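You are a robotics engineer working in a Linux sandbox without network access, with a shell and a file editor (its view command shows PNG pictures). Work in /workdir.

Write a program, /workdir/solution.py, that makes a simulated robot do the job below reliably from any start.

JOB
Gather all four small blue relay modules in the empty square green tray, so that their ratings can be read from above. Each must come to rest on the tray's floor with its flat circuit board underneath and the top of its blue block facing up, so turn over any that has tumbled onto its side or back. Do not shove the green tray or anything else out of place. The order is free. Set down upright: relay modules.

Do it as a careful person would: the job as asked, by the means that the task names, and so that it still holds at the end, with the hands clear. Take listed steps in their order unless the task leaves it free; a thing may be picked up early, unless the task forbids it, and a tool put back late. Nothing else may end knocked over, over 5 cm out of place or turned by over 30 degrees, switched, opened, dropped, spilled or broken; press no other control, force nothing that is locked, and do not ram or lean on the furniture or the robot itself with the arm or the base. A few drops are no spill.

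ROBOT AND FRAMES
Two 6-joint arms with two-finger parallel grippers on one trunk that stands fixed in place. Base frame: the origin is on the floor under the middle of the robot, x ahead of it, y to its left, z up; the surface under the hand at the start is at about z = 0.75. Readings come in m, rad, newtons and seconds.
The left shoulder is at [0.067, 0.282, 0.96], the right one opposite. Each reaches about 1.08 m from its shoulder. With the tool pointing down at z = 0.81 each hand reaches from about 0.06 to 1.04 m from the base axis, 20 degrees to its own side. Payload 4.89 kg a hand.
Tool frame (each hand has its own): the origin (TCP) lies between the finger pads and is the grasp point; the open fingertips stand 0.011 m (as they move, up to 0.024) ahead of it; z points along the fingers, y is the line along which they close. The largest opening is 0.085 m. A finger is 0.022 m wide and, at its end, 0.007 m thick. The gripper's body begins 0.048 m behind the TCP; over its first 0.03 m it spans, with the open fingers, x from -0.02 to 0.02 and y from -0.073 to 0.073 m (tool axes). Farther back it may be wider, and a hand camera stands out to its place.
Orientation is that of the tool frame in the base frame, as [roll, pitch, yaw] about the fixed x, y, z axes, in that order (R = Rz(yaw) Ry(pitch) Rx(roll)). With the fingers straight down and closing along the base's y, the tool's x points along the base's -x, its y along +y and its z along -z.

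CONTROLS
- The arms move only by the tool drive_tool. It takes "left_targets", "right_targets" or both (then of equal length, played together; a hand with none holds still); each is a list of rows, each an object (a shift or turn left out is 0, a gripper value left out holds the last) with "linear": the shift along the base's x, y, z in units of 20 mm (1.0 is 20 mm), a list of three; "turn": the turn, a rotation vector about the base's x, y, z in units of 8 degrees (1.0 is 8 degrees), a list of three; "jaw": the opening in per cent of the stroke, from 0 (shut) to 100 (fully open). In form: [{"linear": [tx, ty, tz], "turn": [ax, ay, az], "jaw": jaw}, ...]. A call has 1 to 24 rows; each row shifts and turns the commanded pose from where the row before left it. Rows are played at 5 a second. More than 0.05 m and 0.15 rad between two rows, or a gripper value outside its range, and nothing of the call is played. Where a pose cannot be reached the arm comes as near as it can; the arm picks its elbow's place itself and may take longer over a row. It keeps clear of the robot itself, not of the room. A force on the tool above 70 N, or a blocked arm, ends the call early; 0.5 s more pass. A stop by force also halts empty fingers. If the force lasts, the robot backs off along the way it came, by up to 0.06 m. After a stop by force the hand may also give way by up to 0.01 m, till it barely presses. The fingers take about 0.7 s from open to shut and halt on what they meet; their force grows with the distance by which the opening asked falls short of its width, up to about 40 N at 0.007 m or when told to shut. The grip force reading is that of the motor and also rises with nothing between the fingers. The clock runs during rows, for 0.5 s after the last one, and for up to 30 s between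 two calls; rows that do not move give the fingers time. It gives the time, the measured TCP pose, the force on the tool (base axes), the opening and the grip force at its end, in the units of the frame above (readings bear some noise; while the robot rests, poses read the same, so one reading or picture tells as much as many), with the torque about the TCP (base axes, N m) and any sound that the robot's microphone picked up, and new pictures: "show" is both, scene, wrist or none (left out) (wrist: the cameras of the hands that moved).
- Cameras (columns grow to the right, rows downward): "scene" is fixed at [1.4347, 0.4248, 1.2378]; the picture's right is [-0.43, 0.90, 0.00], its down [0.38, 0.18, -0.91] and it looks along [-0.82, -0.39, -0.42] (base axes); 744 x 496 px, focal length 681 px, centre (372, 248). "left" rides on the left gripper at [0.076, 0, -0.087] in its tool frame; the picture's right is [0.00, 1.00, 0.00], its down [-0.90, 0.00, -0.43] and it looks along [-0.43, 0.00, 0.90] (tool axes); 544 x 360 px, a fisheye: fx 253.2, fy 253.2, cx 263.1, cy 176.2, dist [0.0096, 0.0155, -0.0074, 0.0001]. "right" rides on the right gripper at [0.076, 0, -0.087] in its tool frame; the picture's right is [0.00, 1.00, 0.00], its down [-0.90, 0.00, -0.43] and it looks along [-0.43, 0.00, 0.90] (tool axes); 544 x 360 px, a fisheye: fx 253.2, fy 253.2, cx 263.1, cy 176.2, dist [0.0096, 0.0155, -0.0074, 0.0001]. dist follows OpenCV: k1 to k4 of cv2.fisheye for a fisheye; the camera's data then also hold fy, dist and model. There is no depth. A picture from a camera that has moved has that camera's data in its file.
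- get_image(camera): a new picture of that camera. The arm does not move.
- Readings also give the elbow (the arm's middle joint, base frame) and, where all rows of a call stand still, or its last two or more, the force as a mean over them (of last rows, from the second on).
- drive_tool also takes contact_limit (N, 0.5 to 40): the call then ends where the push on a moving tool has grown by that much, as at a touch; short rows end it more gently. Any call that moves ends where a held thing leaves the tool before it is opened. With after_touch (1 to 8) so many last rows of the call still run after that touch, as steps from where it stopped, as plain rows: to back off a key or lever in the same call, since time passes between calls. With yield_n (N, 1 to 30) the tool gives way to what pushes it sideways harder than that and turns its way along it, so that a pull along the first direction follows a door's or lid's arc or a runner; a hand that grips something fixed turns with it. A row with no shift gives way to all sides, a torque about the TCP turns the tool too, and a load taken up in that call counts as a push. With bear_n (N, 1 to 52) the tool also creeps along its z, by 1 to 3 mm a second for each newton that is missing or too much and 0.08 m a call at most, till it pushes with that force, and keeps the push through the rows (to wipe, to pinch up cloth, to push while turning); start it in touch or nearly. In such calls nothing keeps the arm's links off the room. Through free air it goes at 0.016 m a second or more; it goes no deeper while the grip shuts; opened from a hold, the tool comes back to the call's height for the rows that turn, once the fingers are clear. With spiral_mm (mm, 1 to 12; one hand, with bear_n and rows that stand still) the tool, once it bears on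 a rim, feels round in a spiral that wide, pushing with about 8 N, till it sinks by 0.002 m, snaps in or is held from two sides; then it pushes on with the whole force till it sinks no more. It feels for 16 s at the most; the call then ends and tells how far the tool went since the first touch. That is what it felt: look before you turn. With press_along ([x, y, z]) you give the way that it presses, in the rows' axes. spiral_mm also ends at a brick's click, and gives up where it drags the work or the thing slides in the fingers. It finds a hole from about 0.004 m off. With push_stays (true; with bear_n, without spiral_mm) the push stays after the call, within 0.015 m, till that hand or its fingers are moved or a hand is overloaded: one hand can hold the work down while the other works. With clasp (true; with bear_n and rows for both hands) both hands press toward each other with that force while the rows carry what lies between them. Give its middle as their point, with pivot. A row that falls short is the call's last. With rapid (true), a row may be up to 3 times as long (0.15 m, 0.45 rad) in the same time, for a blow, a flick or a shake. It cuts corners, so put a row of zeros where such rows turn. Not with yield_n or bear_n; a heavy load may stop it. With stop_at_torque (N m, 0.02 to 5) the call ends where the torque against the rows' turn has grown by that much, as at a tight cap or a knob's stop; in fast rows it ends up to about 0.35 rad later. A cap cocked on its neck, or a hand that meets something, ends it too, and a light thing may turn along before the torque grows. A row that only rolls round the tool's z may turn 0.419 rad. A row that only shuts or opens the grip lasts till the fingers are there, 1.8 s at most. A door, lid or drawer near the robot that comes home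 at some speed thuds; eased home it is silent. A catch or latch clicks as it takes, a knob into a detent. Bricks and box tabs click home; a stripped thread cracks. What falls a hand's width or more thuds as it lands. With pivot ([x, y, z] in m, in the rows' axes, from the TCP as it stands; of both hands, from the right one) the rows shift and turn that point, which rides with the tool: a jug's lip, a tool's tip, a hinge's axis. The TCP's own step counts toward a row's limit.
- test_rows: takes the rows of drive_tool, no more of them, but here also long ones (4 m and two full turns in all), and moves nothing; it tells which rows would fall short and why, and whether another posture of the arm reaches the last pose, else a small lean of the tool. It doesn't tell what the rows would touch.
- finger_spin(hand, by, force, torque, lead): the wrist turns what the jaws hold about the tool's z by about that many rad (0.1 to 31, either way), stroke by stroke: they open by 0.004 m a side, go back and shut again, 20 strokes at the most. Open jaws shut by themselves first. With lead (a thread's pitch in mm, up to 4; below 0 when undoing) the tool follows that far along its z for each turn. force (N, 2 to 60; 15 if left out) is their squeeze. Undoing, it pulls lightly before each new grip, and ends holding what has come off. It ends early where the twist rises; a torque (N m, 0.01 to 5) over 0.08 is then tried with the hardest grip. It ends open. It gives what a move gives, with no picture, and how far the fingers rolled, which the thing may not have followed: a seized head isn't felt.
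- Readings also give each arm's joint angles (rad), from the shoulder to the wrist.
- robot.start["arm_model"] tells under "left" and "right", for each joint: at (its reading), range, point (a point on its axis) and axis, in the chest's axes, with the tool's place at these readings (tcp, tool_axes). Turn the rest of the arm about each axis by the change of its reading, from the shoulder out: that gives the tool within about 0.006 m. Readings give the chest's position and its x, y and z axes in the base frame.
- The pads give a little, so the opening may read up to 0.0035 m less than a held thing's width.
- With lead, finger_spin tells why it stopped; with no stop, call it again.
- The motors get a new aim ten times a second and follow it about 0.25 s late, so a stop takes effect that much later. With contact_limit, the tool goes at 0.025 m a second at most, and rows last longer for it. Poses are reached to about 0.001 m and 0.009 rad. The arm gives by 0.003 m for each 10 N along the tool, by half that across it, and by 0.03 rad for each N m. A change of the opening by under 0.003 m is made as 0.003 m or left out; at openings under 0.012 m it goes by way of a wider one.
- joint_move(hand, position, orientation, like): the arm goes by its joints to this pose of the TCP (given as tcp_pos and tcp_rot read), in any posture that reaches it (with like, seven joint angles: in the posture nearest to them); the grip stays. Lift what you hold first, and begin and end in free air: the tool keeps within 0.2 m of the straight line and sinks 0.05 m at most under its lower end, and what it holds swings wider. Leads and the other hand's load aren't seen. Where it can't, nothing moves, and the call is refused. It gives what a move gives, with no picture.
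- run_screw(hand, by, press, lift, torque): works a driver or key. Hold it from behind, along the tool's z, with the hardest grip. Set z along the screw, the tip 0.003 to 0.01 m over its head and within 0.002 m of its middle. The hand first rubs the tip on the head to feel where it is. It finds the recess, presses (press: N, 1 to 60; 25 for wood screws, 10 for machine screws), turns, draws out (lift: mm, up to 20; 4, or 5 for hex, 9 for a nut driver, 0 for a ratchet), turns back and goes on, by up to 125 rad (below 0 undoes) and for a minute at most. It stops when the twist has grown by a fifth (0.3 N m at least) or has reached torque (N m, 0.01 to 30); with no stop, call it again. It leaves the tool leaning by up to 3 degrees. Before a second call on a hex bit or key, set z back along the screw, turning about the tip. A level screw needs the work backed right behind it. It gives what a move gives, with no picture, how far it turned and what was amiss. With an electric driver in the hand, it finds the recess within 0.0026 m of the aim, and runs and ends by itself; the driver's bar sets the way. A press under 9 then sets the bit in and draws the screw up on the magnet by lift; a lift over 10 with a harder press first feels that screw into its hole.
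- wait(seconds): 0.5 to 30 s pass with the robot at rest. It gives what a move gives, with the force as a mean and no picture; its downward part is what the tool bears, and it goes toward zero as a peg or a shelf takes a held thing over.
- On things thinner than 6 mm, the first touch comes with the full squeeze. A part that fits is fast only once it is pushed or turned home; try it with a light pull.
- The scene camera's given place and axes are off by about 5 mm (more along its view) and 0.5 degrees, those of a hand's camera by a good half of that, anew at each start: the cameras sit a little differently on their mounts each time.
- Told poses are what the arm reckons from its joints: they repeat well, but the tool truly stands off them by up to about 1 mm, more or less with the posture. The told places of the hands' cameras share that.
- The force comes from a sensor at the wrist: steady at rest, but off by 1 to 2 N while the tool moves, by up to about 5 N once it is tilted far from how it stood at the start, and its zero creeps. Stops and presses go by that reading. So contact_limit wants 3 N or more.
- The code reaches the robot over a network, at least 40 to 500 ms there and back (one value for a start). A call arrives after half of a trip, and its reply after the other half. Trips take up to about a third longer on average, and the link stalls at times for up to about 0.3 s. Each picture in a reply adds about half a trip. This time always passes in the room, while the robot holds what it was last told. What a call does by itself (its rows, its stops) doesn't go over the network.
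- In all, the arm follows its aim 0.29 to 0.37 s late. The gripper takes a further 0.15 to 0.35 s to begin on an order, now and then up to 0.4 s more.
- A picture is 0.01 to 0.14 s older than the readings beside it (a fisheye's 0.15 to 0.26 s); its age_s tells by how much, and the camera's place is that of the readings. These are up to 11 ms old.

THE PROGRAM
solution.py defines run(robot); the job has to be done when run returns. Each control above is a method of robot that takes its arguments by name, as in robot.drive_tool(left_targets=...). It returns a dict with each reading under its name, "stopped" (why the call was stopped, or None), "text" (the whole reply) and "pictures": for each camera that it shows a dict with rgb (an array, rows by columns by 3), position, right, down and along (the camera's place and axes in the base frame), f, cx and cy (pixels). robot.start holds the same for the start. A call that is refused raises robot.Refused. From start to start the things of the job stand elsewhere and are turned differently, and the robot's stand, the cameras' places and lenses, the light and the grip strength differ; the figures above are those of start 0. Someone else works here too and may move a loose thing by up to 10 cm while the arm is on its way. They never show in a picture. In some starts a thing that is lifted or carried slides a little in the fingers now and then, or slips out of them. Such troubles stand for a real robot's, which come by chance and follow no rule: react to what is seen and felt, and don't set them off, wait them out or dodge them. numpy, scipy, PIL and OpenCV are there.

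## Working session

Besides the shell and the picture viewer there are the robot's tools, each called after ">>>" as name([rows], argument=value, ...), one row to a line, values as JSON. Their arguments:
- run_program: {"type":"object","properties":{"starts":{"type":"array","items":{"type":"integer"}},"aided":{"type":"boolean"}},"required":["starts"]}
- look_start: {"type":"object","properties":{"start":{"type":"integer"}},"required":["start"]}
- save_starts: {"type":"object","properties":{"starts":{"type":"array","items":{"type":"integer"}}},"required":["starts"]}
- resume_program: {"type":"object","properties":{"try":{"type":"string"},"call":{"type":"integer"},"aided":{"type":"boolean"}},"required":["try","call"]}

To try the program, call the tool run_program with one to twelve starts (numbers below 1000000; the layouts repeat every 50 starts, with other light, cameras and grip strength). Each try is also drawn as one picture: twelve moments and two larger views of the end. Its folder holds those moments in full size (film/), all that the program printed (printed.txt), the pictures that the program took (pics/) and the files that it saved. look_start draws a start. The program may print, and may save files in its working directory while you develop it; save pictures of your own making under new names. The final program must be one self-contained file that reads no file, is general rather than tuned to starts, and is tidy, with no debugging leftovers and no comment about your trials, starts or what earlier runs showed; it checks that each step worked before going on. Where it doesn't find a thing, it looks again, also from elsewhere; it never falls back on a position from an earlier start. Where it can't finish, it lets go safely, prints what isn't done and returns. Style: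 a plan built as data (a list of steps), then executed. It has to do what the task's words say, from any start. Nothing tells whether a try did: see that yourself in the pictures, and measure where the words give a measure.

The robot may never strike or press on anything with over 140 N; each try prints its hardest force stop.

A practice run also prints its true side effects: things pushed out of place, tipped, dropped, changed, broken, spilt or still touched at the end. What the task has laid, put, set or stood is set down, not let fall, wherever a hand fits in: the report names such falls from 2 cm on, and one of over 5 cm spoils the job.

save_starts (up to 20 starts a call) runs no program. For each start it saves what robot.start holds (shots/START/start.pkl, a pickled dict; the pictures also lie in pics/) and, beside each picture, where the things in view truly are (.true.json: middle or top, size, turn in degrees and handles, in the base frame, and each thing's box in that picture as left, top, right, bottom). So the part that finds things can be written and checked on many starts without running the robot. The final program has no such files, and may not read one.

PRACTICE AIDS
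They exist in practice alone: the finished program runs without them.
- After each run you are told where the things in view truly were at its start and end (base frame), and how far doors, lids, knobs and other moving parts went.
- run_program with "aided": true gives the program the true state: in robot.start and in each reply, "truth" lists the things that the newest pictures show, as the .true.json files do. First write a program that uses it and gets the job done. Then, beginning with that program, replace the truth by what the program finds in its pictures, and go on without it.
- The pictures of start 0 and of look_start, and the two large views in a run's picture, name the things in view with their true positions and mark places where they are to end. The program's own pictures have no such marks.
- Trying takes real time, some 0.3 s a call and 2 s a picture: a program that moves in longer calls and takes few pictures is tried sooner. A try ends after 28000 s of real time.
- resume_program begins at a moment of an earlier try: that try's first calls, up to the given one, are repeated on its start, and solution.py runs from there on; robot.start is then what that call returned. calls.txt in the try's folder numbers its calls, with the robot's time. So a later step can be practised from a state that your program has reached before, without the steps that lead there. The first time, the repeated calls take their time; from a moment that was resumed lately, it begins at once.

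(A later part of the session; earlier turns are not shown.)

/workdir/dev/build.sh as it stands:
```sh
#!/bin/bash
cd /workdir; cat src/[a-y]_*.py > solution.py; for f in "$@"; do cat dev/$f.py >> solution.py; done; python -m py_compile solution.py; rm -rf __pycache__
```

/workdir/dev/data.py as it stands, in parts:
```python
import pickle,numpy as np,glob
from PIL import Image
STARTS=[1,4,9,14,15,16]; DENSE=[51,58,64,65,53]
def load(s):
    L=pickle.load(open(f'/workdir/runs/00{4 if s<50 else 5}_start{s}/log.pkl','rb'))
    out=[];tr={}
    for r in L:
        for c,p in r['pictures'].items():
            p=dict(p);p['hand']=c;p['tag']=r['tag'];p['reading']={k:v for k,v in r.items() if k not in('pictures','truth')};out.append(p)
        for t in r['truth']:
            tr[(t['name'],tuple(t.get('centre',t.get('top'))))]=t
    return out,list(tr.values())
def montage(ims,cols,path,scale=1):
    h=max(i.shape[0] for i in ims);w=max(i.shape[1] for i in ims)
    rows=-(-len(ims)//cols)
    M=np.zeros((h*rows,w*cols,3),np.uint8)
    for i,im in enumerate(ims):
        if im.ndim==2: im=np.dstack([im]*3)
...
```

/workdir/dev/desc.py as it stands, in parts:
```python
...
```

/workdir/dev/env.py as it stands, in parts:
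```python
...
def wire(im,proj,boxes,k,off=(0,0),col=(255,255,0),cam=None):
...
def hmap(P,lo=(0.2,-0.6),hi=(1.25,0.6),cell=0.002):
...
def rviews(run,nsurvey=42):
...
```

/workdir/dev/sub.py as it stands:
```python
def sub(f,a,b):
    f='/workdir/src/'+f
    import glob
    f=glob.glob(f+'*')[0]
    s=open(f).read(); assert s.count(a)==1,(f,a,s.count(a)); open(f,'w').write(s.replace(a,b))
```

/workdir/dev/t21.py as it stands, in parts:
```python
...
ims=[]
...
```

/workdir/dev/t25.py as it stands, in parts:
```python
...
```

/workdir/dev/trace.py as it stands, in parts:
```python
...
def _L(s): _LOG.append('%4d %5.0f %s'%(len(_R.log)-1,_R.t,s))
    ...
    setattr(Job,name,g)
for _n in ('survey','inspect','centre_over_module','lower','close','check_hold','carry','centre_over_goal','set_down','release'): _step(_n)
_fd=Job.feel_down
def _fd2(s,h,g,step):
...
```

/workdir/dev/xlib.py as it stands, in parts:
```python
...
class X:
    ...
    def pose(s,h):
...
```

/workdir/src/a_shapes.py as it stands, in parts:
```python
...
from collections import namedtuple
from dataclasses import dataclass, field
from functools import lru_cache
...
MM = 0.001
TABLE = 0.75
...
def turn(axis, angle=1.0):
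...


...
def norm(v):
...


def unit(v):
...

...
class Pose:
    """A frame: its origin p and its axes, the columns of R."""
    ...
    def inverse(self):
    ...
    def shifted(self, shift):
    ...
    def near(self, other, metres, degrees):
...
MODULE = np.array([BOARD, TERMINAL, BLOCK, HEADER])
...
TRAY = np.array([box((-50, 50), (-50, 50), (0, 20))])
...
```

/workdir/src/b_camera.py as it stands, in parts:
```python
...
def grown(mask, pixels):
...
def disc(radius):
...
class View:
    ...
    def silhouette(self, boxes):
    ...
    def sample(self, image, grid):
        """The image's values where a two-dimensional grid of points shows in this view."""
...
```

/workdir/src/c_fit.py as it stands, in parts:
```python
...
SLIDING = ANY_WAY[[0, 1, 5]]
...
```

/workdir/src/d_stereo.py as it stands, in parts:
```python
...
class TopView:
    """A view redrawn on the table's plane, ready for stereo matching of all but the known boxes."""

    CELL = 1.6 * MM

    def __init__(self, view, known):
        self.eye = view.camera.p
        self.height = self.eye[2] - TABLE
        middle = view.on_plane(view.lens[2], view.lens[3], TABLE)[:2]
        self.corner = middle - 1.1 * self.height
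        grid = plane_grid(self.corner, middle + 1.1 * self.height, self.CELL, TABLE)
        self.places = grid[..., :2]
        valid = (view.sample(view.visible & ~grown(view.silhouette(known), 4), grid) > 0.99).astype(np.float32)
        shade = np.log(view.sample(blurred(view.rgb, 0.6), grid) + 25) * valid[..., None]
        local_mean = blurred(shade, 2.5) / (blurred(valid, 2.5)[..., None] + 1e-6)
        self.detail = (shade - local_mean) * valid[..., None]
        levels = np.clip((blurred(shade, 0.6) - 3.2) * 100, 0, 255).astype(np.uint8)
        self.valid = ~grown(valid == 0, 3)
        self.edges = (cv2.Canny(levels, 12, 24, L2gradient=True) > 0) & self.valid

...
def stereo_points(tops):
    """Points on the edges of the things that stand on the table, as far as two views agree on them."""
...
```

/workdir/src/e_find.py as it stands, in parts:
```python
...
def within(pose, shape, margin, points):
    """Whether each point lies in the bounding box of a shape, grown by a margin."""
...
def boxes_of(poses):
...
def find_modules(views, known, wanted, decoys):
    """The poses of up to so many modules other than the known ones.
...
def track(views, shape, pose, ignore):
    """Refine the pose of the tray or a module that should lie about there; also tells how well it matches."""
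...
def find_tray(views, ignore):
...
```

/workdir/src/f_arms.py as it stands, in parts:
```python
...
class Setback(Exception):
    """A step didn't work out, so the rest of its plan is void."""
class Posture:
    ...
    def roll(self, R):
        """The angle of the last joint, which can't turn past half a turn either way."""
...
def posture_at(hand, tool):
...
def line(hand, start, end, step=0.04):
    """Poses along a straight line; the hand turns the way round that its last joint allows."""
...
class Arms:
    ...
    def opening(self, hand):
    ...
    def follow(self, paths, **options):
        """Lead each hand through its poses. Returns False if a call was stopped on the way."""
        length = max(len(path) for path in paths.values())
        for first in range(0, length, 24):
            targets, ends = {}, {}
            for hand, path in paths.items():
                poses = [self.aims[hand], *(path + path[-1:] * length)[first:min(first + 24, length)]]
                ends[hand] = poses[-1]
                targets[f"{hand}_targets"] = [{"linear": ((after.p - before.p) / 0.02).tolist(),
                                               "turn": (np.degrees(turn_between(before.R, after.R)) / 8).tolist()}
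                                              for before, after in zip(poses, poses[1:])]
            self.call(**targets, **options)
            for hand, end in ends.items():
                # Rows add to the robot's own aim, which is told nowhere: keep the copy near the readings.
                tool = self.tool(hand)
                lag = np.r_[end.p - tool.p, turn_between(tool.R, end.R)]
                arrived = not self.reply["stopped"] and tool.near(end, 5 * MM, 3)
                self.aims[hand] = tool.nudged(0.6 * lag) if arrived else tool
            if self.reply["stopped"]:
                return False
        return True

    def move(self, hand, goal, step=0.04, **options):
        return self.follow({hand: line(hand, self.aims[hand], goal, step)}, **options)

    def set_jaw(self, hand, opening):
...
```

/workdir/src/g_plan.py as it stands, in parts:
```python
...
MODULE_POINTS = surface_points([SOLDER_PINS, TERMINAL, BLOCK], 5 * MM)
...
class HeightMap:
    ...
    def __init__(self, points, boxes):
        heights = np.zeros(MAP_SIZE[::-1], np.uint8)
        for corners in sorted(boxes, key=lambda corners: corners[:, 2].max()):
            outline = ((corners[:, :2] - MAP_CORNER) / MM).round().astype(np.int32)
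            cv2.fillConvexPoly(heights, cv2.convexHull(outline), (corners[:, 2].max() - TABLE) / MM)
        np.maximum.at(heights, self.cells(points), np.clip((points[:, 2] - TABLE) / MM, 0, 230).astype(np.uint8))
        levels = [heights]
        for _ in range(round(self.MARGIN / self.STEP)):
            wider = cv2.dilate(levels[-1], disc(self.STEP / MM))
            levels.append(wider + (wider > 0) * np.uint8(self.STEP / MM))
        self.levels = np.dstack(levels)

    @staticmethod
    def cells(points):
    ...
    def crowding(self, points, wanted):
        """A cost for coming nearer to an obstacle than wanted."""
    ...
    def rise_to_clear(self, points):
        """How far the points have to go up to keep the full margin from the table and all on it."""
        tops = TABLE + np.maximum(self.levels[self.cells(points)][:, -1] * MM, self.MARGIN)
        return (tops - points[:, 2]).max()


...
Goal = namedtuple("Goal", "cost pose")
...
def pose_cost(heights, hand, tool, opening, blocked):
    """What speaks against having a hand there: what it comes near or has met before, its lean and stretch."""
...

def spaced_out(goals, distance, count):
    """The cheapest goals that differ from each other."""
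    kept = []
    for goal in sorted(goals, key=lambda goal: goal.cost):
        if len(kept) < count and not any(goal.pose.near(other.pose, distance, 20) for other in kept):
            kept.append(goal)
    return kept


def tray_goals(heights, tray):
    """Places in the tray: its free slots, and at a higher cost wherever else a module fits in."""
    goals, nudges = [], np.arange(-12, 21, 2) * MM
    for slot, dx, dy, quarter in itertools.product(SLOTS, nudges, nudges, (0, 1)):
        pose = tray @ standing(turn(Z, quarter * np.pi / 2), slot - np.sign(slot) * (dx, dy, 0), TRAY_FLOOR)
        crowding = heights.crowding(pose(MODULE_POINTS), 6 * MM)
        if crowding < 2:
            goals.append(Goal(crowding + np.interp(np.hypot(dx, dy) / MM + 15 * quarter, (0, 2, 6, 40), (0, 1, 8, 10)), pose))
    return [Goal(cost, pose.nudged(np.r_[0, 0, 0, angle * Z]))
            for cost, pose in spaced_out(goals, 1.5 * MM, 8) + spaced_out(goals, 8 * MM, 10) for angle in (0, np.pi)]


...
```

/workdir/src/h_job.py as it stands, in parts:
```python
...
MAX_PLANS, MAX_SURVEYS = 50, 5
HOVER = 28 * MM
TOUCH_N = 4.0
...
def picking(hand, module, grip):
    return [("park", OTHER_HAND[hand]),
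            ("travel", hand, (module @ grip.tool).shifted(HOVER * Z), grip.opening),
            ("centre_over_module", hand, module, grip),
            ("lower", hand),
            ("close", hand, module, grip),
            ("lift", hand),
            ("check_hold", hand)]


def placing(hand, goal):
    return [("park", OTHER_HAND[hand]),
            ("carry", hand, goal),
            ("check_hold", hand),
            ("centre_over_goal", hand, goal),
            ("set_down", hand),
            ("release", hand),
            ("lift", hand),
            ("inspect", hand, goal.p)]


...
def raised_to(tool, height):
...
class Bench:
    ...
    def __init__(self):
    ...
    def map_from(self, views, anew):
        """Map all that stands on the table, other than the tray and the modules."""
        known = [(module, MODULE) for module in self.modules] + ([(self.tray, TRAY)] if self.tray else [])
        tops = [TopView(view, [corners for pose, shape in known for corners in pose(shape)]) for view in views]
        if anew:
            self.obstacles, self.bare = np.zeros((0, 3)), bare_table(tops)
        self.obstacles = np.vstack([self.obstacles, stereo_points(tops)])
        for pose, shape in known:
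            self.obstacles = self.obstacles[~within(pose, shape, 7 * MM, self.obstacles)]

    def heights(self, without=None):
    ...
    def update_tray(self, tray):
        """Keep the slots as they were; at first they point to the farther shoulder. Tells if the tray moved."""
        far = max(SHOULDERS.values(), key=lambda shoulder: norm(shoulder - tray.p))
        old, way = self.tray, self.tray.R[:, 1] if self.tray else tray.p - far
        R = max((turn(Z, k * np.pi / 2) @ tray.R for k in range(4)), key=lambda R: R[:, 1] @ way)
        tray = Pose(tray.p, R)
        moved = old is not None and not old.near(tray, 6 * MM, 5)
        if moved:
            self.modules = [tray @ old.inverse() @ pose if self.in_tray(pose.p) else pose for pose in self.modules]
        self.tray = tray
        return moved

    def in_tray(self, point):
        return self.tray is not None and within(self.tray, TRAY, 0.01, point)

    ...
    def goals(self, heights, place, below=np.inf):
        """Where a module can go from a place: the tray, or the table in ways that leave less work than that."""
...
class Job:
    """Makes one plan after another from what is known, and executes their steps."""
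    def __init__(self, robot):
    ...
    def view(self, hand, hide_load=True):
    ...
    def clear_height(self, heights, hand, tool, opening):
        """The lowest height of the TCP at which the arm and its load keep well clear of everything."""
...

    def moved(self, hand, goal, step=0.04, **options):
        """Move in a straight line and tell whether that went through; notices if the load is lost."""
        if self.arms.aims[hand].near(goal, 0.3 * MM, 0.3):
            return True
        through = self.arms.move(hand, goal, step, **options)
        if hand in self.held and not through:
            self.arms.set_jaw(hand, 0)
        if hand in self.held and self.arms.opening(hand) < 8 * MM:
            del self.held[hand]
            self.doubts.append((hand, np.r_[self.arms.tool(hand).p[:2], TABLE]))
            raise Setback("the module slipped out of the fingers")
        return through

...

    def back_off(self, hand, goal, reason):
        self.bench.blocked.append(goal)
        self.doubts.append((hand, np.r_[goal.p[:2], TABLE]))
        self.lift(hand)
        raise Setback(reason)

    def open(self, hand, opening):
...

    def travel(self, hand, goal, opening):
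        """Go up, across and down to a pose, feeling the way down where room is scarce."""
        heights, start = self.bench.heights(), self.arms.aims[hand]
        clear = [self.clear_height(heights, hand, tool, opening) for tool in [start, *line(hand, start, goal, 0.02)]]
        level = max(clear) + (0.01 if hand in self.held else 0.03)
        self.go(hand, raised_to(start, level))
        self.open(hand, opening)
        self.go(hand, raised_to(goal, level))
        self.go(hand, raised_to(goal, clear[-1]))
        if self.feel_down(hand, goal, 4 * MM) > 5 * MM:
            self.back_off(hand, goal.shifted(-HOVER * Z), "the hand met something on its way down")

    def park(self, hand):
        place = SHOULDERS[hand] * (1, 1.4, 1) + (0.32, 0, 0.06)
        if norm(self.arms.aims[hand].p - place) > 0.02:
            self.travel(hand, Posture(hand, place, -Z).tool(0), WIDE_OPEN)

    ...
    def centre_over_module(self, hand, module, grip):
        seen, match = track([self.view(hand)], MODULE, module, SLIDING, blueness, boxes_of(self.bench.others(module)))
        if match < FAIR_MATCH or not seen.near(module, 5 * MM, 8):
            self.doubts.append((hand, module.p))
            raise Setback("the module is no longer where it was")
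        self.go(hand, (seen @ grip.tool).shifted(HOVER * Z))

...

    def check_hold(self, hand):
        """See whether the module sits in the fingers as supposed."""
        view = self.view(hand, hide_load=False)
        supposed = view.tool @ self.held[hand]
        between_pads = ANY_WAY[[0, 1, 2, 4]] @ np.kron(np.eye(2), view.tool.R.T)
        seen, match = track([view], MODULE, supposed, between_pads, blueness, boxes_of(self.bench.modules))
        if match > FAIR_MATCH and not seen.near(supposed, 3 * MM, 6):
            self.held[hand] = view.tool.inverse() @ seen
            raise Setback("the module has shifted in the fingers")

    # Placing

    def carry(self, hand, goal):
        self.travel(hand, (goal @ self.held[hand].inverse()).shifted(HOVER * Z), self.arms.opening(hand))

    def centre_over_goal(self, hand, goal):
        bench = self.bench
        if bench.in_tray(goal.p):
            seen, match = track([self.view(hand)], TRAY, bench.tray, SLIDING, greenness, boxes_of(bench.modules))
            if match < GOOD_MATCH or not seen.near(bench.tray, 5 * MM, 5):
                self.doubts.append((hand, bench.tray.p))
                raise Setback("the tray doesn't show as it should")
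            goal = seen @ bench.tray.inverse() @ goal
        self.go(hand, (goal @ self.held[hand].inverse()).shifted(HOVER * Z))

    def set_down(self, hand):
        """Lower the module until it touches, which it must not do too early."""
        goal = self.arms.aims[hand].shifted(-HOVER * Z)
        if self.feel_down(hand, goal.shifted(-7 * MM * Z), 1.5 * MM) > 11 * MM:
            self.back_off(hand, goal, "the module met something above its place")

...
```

View /workdir/pics/a.png

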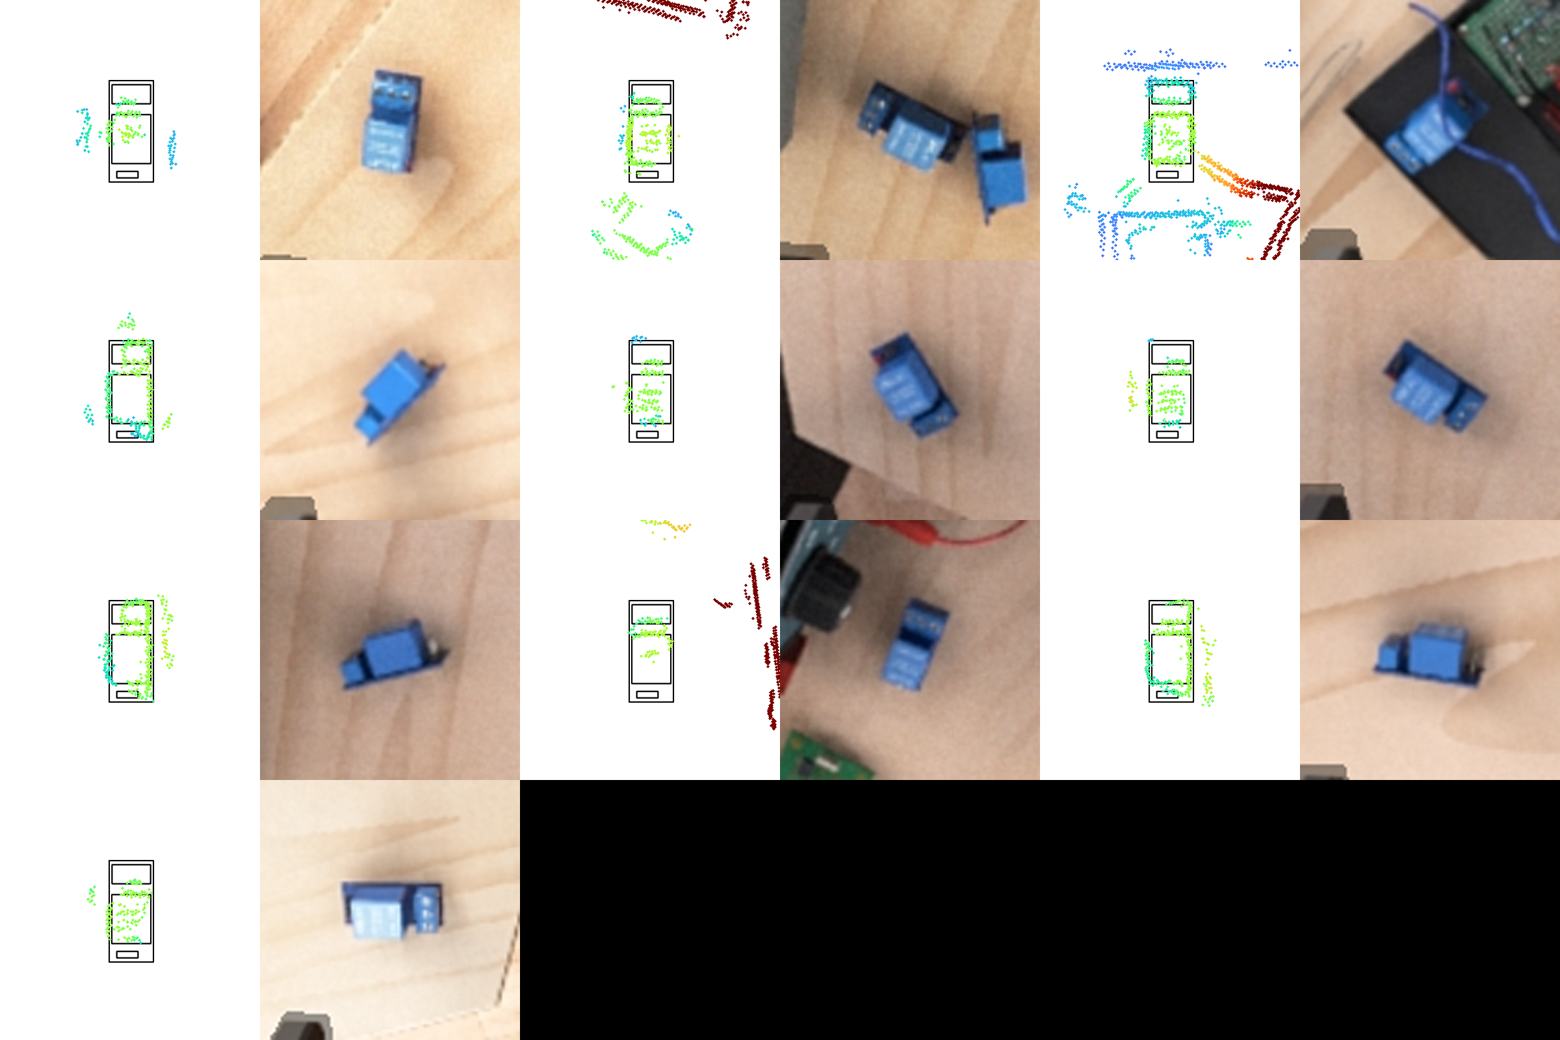

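```bash
cd /workdir/dev && python - <<'E'
from sub import sub
sub('d_','''        self.edges = (cv2.Canny(levels, 12, 24, L2gradient=True) > 0) & self.valid
''','''        contrast = cv2.morphologyEx(levels, cv2.MORPH_GRADIENT, disc(1)).max(axis=2)
        outshone = contrast < 0.35 * cv2.dilate(contrast, disc(7))  # these would take on their neighbour's height
        self.edges = (cv2.Canny(levels, 12, 24, L2gradient=True) > 0) & self.valid & ~outshone
''')
E
cat > t26.py <<'E'
from env import *
ims=[]
for run in sys.argv[1:]:
    V,tr=rviews(run); V=V[:42]
    tray=find_tray(V,[]); M=find_modules(V,[],4,[])
    tops=[TopView(v,[]) for v in V]
    o=stereo_points(tops)
    for m in M: o=o[~within(m,MODULE,5*MM,o)]
    o=o[~within(tray,TRAY,7*MM,o)]
    print(run,[int(within(m,MODULE,15*MM,o).sum()) for m in M],int(within(tray,TRAY*(1,1,10),20*MM,o).sum()))
    im=hmap(o,(0.25,-0.5),(1.15,0.55),0.0015)
    for b in boxes_of(M)+list(tray(TRAY)): wire(im,lambda b:((b[:,:2]-(0.25,-0.5))/0.0015)[:,::-1],[b],1,col=(255,0,255))
    ims.append(im[::-1,::-1])
montage(ims,2,'b.png')
E
export OMP_NUM_THREADS=1; python t25.py & python t26.py 007_start51 007_start15; wait
```

```text
007_start51 [340, 1, 4, 12] 11
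007_start15 [729, 0, 0, 0] 0
```

View /workdir/pics/a.png

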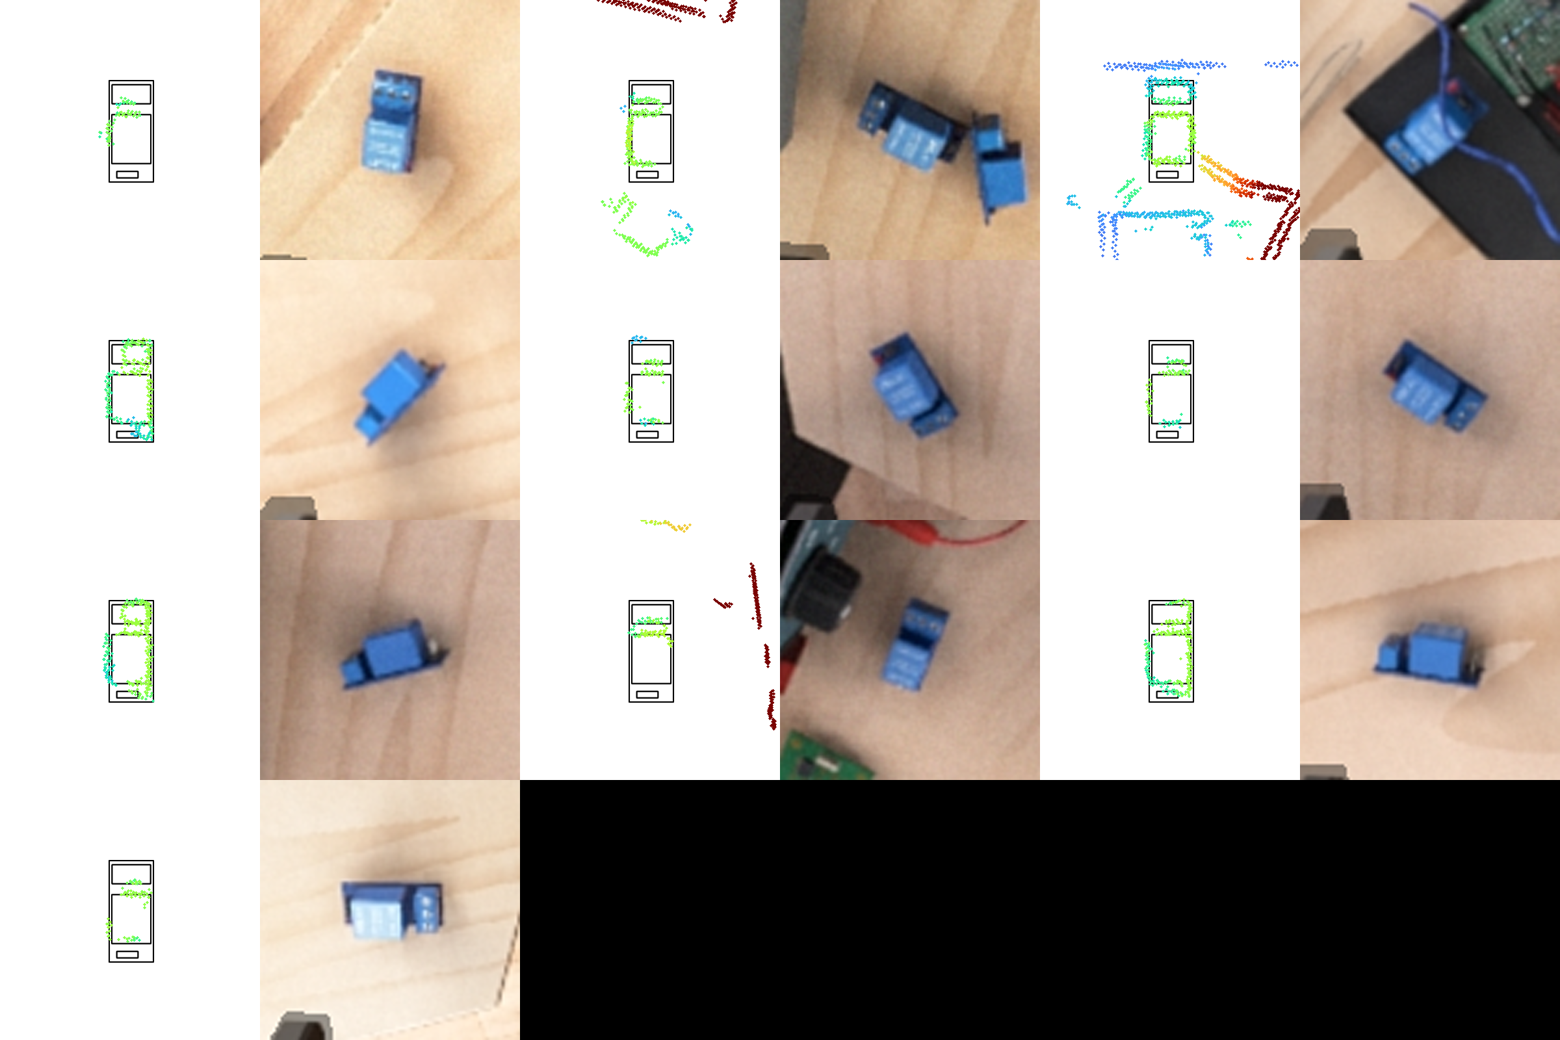

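View /workdir/pics/b.png

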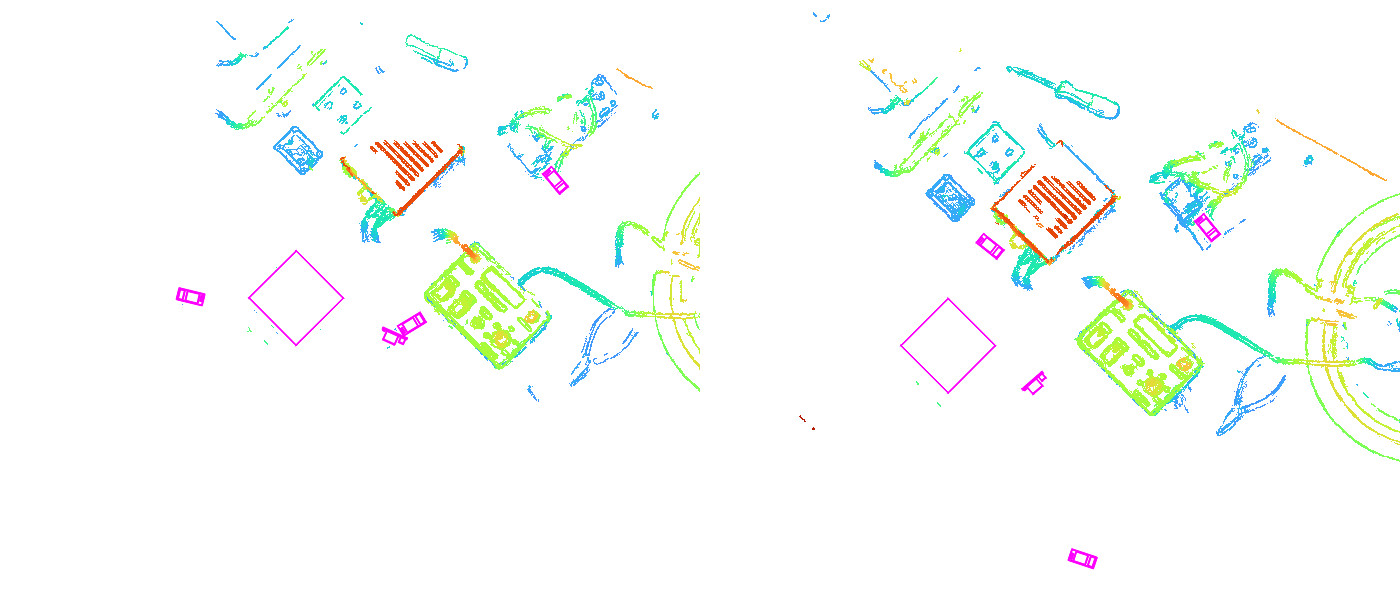

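```bash
cd /workdir/dev && python - <<'E'
from sub import sub
sub('a_','from dataclasses import dataclass, field','from dataclasses import dataclass')
sub('d_','''    """A view redrawn on the table's plane, ready for stereo matching of all but the known boxes."""''','''    """A view redrawn on the table's plane, ready for stereo matching."""''')
sub('d_','def __init__(self, view, known):','def __init__(self, view):')
sub('d_','view.sample(view.visible & ~grown(view.silhouette(known), 4), grid)','view.sample(view.visible, grid)')
sub('h_','''        known = [(module, MODULE) for module in self.modules] + ([(self.tray, TRAY)] if self.tray else [])
        tops = [TopView(view, [corners for pose, shape in known for corners in pose(shape)]) for view in views]
''','''        tops = [TopView(view) for view in views]
''')
sub('h_','''        for pose, shape in known:
            self.obstacles = self.obstacles[~within(pose, shape, 7 * MM, self.obstacles)]
''','''        for module in self.modules:
            self.obstacles = self.obstacles[~within(module, MODULE, (8 if anew else 4.5) * MM, self.obstacles)]
        if self.tray:
            self.obstacles = self.obstacles[~within(self.tray, TRAY * (1, 1, 3), 8 * MM, self.obstacles)]
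''')
sub('g_','''        self.levels = np.dstack(levels)
''','''        self.levels = np.dstack(levels)
        self.skyline = cv2.dilate(levels[-1], np.ones((35, 35), np.uint8))
''')
sub('g_','''        """How far the points have to go up to keep the full margin from the table and all on it."""
        tops = TABLE + np.maximum(self.levels[self.cells(points)][:, -1] * MM, self.MARGIN)
''','''        """How far the points have to go up to keep a wide berth from the table and all on it."""
        tops = TABLE + np.maximum(self.skyline[self.cells(points)] * MM, self.MARGIN)
''')
sub('g_','''def spaced_out(''','''def way_out(heights, hand, tool, held, opening):
    """The nearly level shift that takes a gripped module best away from what it could catch on when lifted."""
    points = (tool @ held)(MODULE_POINTS) + 5 * MM * Z

    def cost(shift):
        on_the_way = max(pose_cost(heights, hand, tool.shifted(share * shift), opening, [])
                         + heights.crowding(points + share * shift, 4 * MM) for share in (0.3, 0.65, 1))
        return on_the_way + heights.crowding(points + shift, 16 * MM) + 10 * norm(shift)

    ahead = 20 * MM * unit(tool.R[:, 1] * (1, 1, 0)) + 3 * MM * Z
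    return min([np.zeros(3)] + [turn(Z, k * np.pi / 2) @ ahead for k in range(4)], key=cost)


def spaced_out(''')
sub('g_','''            goals.append(Goal(crowding + np.interp(np.hypot(dx, dy) / MM + 15 * quarter, (0, 2, 6, 40), (0, 1, 8, 10)), pose))
''','''            off_slot = np.hypot(dx, dy) / MM + 15 * quarter
            goals.append(Goal(crowding + np.interp(off_slot, (0, 2, 6, 40), (0, 1, 8, 10)), pose))
''')
sub('h_','''            ("lift", hand),
            ("check_hold", hand)]''','''            ("draw_out", hand),
            ("lift", hand)]''')
sub('h_','''            ("check_hold", hand),
''','')
s=open('/workdir/src/h_job.py').read()
a=s.index('    def check_hold'); b=s.index('    # Placing')
s=s[:a]+'''    def draw_out(self, hand):
        aim = self.arms.aims[hand]
        shift = way_out(self.bench.heights(), hand, aim, self.held[hand], self.arms.opening(hand))
        self.feel_to(hand, aim.shifted(shift), 3 * MM)

'''+s[b:]
a=s.index('    def moved('); b=s.index('    def back_off')
s=s[:a]+'''    def follow(self, hand, path, **options):
        """Lead a hand along a path; only a move with a contact limit may end early."""
        if all(self.arms.aims[hand].near(tool, 0.3 * MM, 0.3) for tool in path):
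            return
        stopped = self.arms.follow({hand: path}, **options)
        if hand in self.held and stopped:
            self.arms.set_jaw(hand, 0)
        if hand in self.held and self.arms.opening(hand) < 8 * MM:
            self.doubts.append((hand, (self.arms.tool(hand) @ self.held.pop(hand)).p))
            raise Setback("the module slipped out of the fingers")
        if stopped and not options:
            raise Setback(stopped)

    def go(self, hand, goal, step=0.04, **options):
        self.follow(hand, line(hand, self.arms.aims[hand], goal, step), **options)

    def feel_to(self, hand, goal, step):
        """Go to a pose, stopping at a touch. Returns how far above it the hand ends."""
        self.go(hand, goal, step, contact_limit=TOUCH_N)
        return self.arms.aims[hand].p[2] - goal.p[2]

'''+s[b:]
a=s.index('    def travel('); b=s.index('    def park')
s=s[:a]+'''    def travel(self, hand, goal, opening):
        """Go up, across and down to a pose, feeling the way down where room is scarce. A load is carried low."""
        heights, start = self.bench.heights(), self.arms.aims[hand]
        step, climb, spare = (0.02, 0.02, 0.005) if hand in self.held else (0.04, 0, 0.03)
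        path = [start, *line(hand, start, goal, step)]
        clear = np.array([self.clear_height(heights, hand, tool, opening) for tool in path])
        path = [raised_to(tool, spare + (clear - climb * abs(np.arange(len(path)) - row)).max())
                for row, tool in enumerate(path)]
        self.go(hand, path[0])
        self.open(hand, opening)
        self.follow(hand, path[1:])
        self.go(hand, raised_to(goal, clear[-1]))
        if self.feel_to(hand, goal, 4 * MM) > 5 * MM:
            self.back_off(hand, goal.shifted(-HOVER * Z), "the hand met something on its way down")

'''+s[b:]
s=s.replace('feel_down','feel_to')
open('/workdir/src/h_job.py','w').write(s)
sub('h_','track([self.view(hand)], MODULE, module, SLIDING, blueness, boxes_of','track([self.view(hand)], MODULE, module, boxes_of')
sub('h_','seen.near(module, 5 * MM, 8)','seen.near(module, 7 * MM, 8)')
sub('h_','bench.tray, SLIDING, greenness, boxes_of','bench.tray, boxes_of')
sub('h_','seen.near(bench.tray, 5 * MM, 5)','seen.near(bench.tray, 9 * MM, 5)')
sub('h_','not old.near(tray, 6 * MM, 5)','not old.near(tray, 10 * MM, 5)')
sub('h_','1.5 * MM) > 11 * MM:','1.5 * MM) > 18 * MM:')
sub('h_','''        return self.tray is not None and within(self.tray, TRAY, 0.01, point)''','''        return self.tray is not None and within(self.tray, TRAY, 0.005, np.r_[point[:2], TABLE])''')
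sub('h_','self.doubts.append((hand, np.r_[goal.p[:2], TABLE]))','self.doubts.append((hand, goal.p))')
sub('f_','''Returns False if a call was stopped on the way."""''','''Returns why it was stopped on the way, if it was."""''')
sub('f_','''                return False
        return True

    def move(self, hand, goal, step=0.04, **options):
        return self.follow({hand: line(hand, self.aims[hand], goal, step)}, **options)
''','''                break
        return self.reply["stopped"]
''')
E
sed -i "s/'check_hold'/'draw_out'/; s/feel_down/feel_to/g" trace.py
cat >> trace.py <<'E'
_np=Job.next_plan
_LIMIT=900
def _np2(s):
    if _R.t>_LIMIT: _L('time limit'); return []
    return _np(s)
Job.next_plan=_np2
E
cat > drop.py <<'E'

# ---- development: let modules fall over the tray
_drops=[]; _cg=Job.centre_over_goal; _LIMIT=1100; MAX_SURVEYS=2
def _cg2(s,h,goal):
    b=s.bench; n=sum(b.in_tray(m.p) for m in b.modules)
    if b.in_tray(goal.p) and n>=1 and _drops.count(n)<(1 if n<3 else 3):
        _drops.append(n); rng=np.random.default_rng(int(_R.t*1000))
        tgt=[m for m in b.modules if b.in_tray(m.p)][rng.integers(n)].p
        p=np.r_[0.75*tgt[:2]+0.25*b.tray.p[:2]+rng.normal(0,0.008,2),TABLE+0.055]
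        a=s.arms.aims[h]; r=posture_at(h,a).roll(a.R)
        R=turn(Z,np.sign(r)*rng.uniform(0,1.2))@(a@s.held[h]).R
        s.go(h,a.shifted(0.02*Z)); s.go(h,Pose(p,R)@s.held[h].inverse())
        s.arms.set_jaw(h,s.arms.opening(h)+0.015); _L('DROP %d'%n); s.go(h,s.arms.aims[h].shifted(0.03*Z))
        s.doubts.append((h,p)); del s.held[h]; raise Setback('test drop')
    _cg(s,h,goal)
Job.centre_over_goal=_cg2
E
./build.sh desc trace rec
```

```text
(no output)
```

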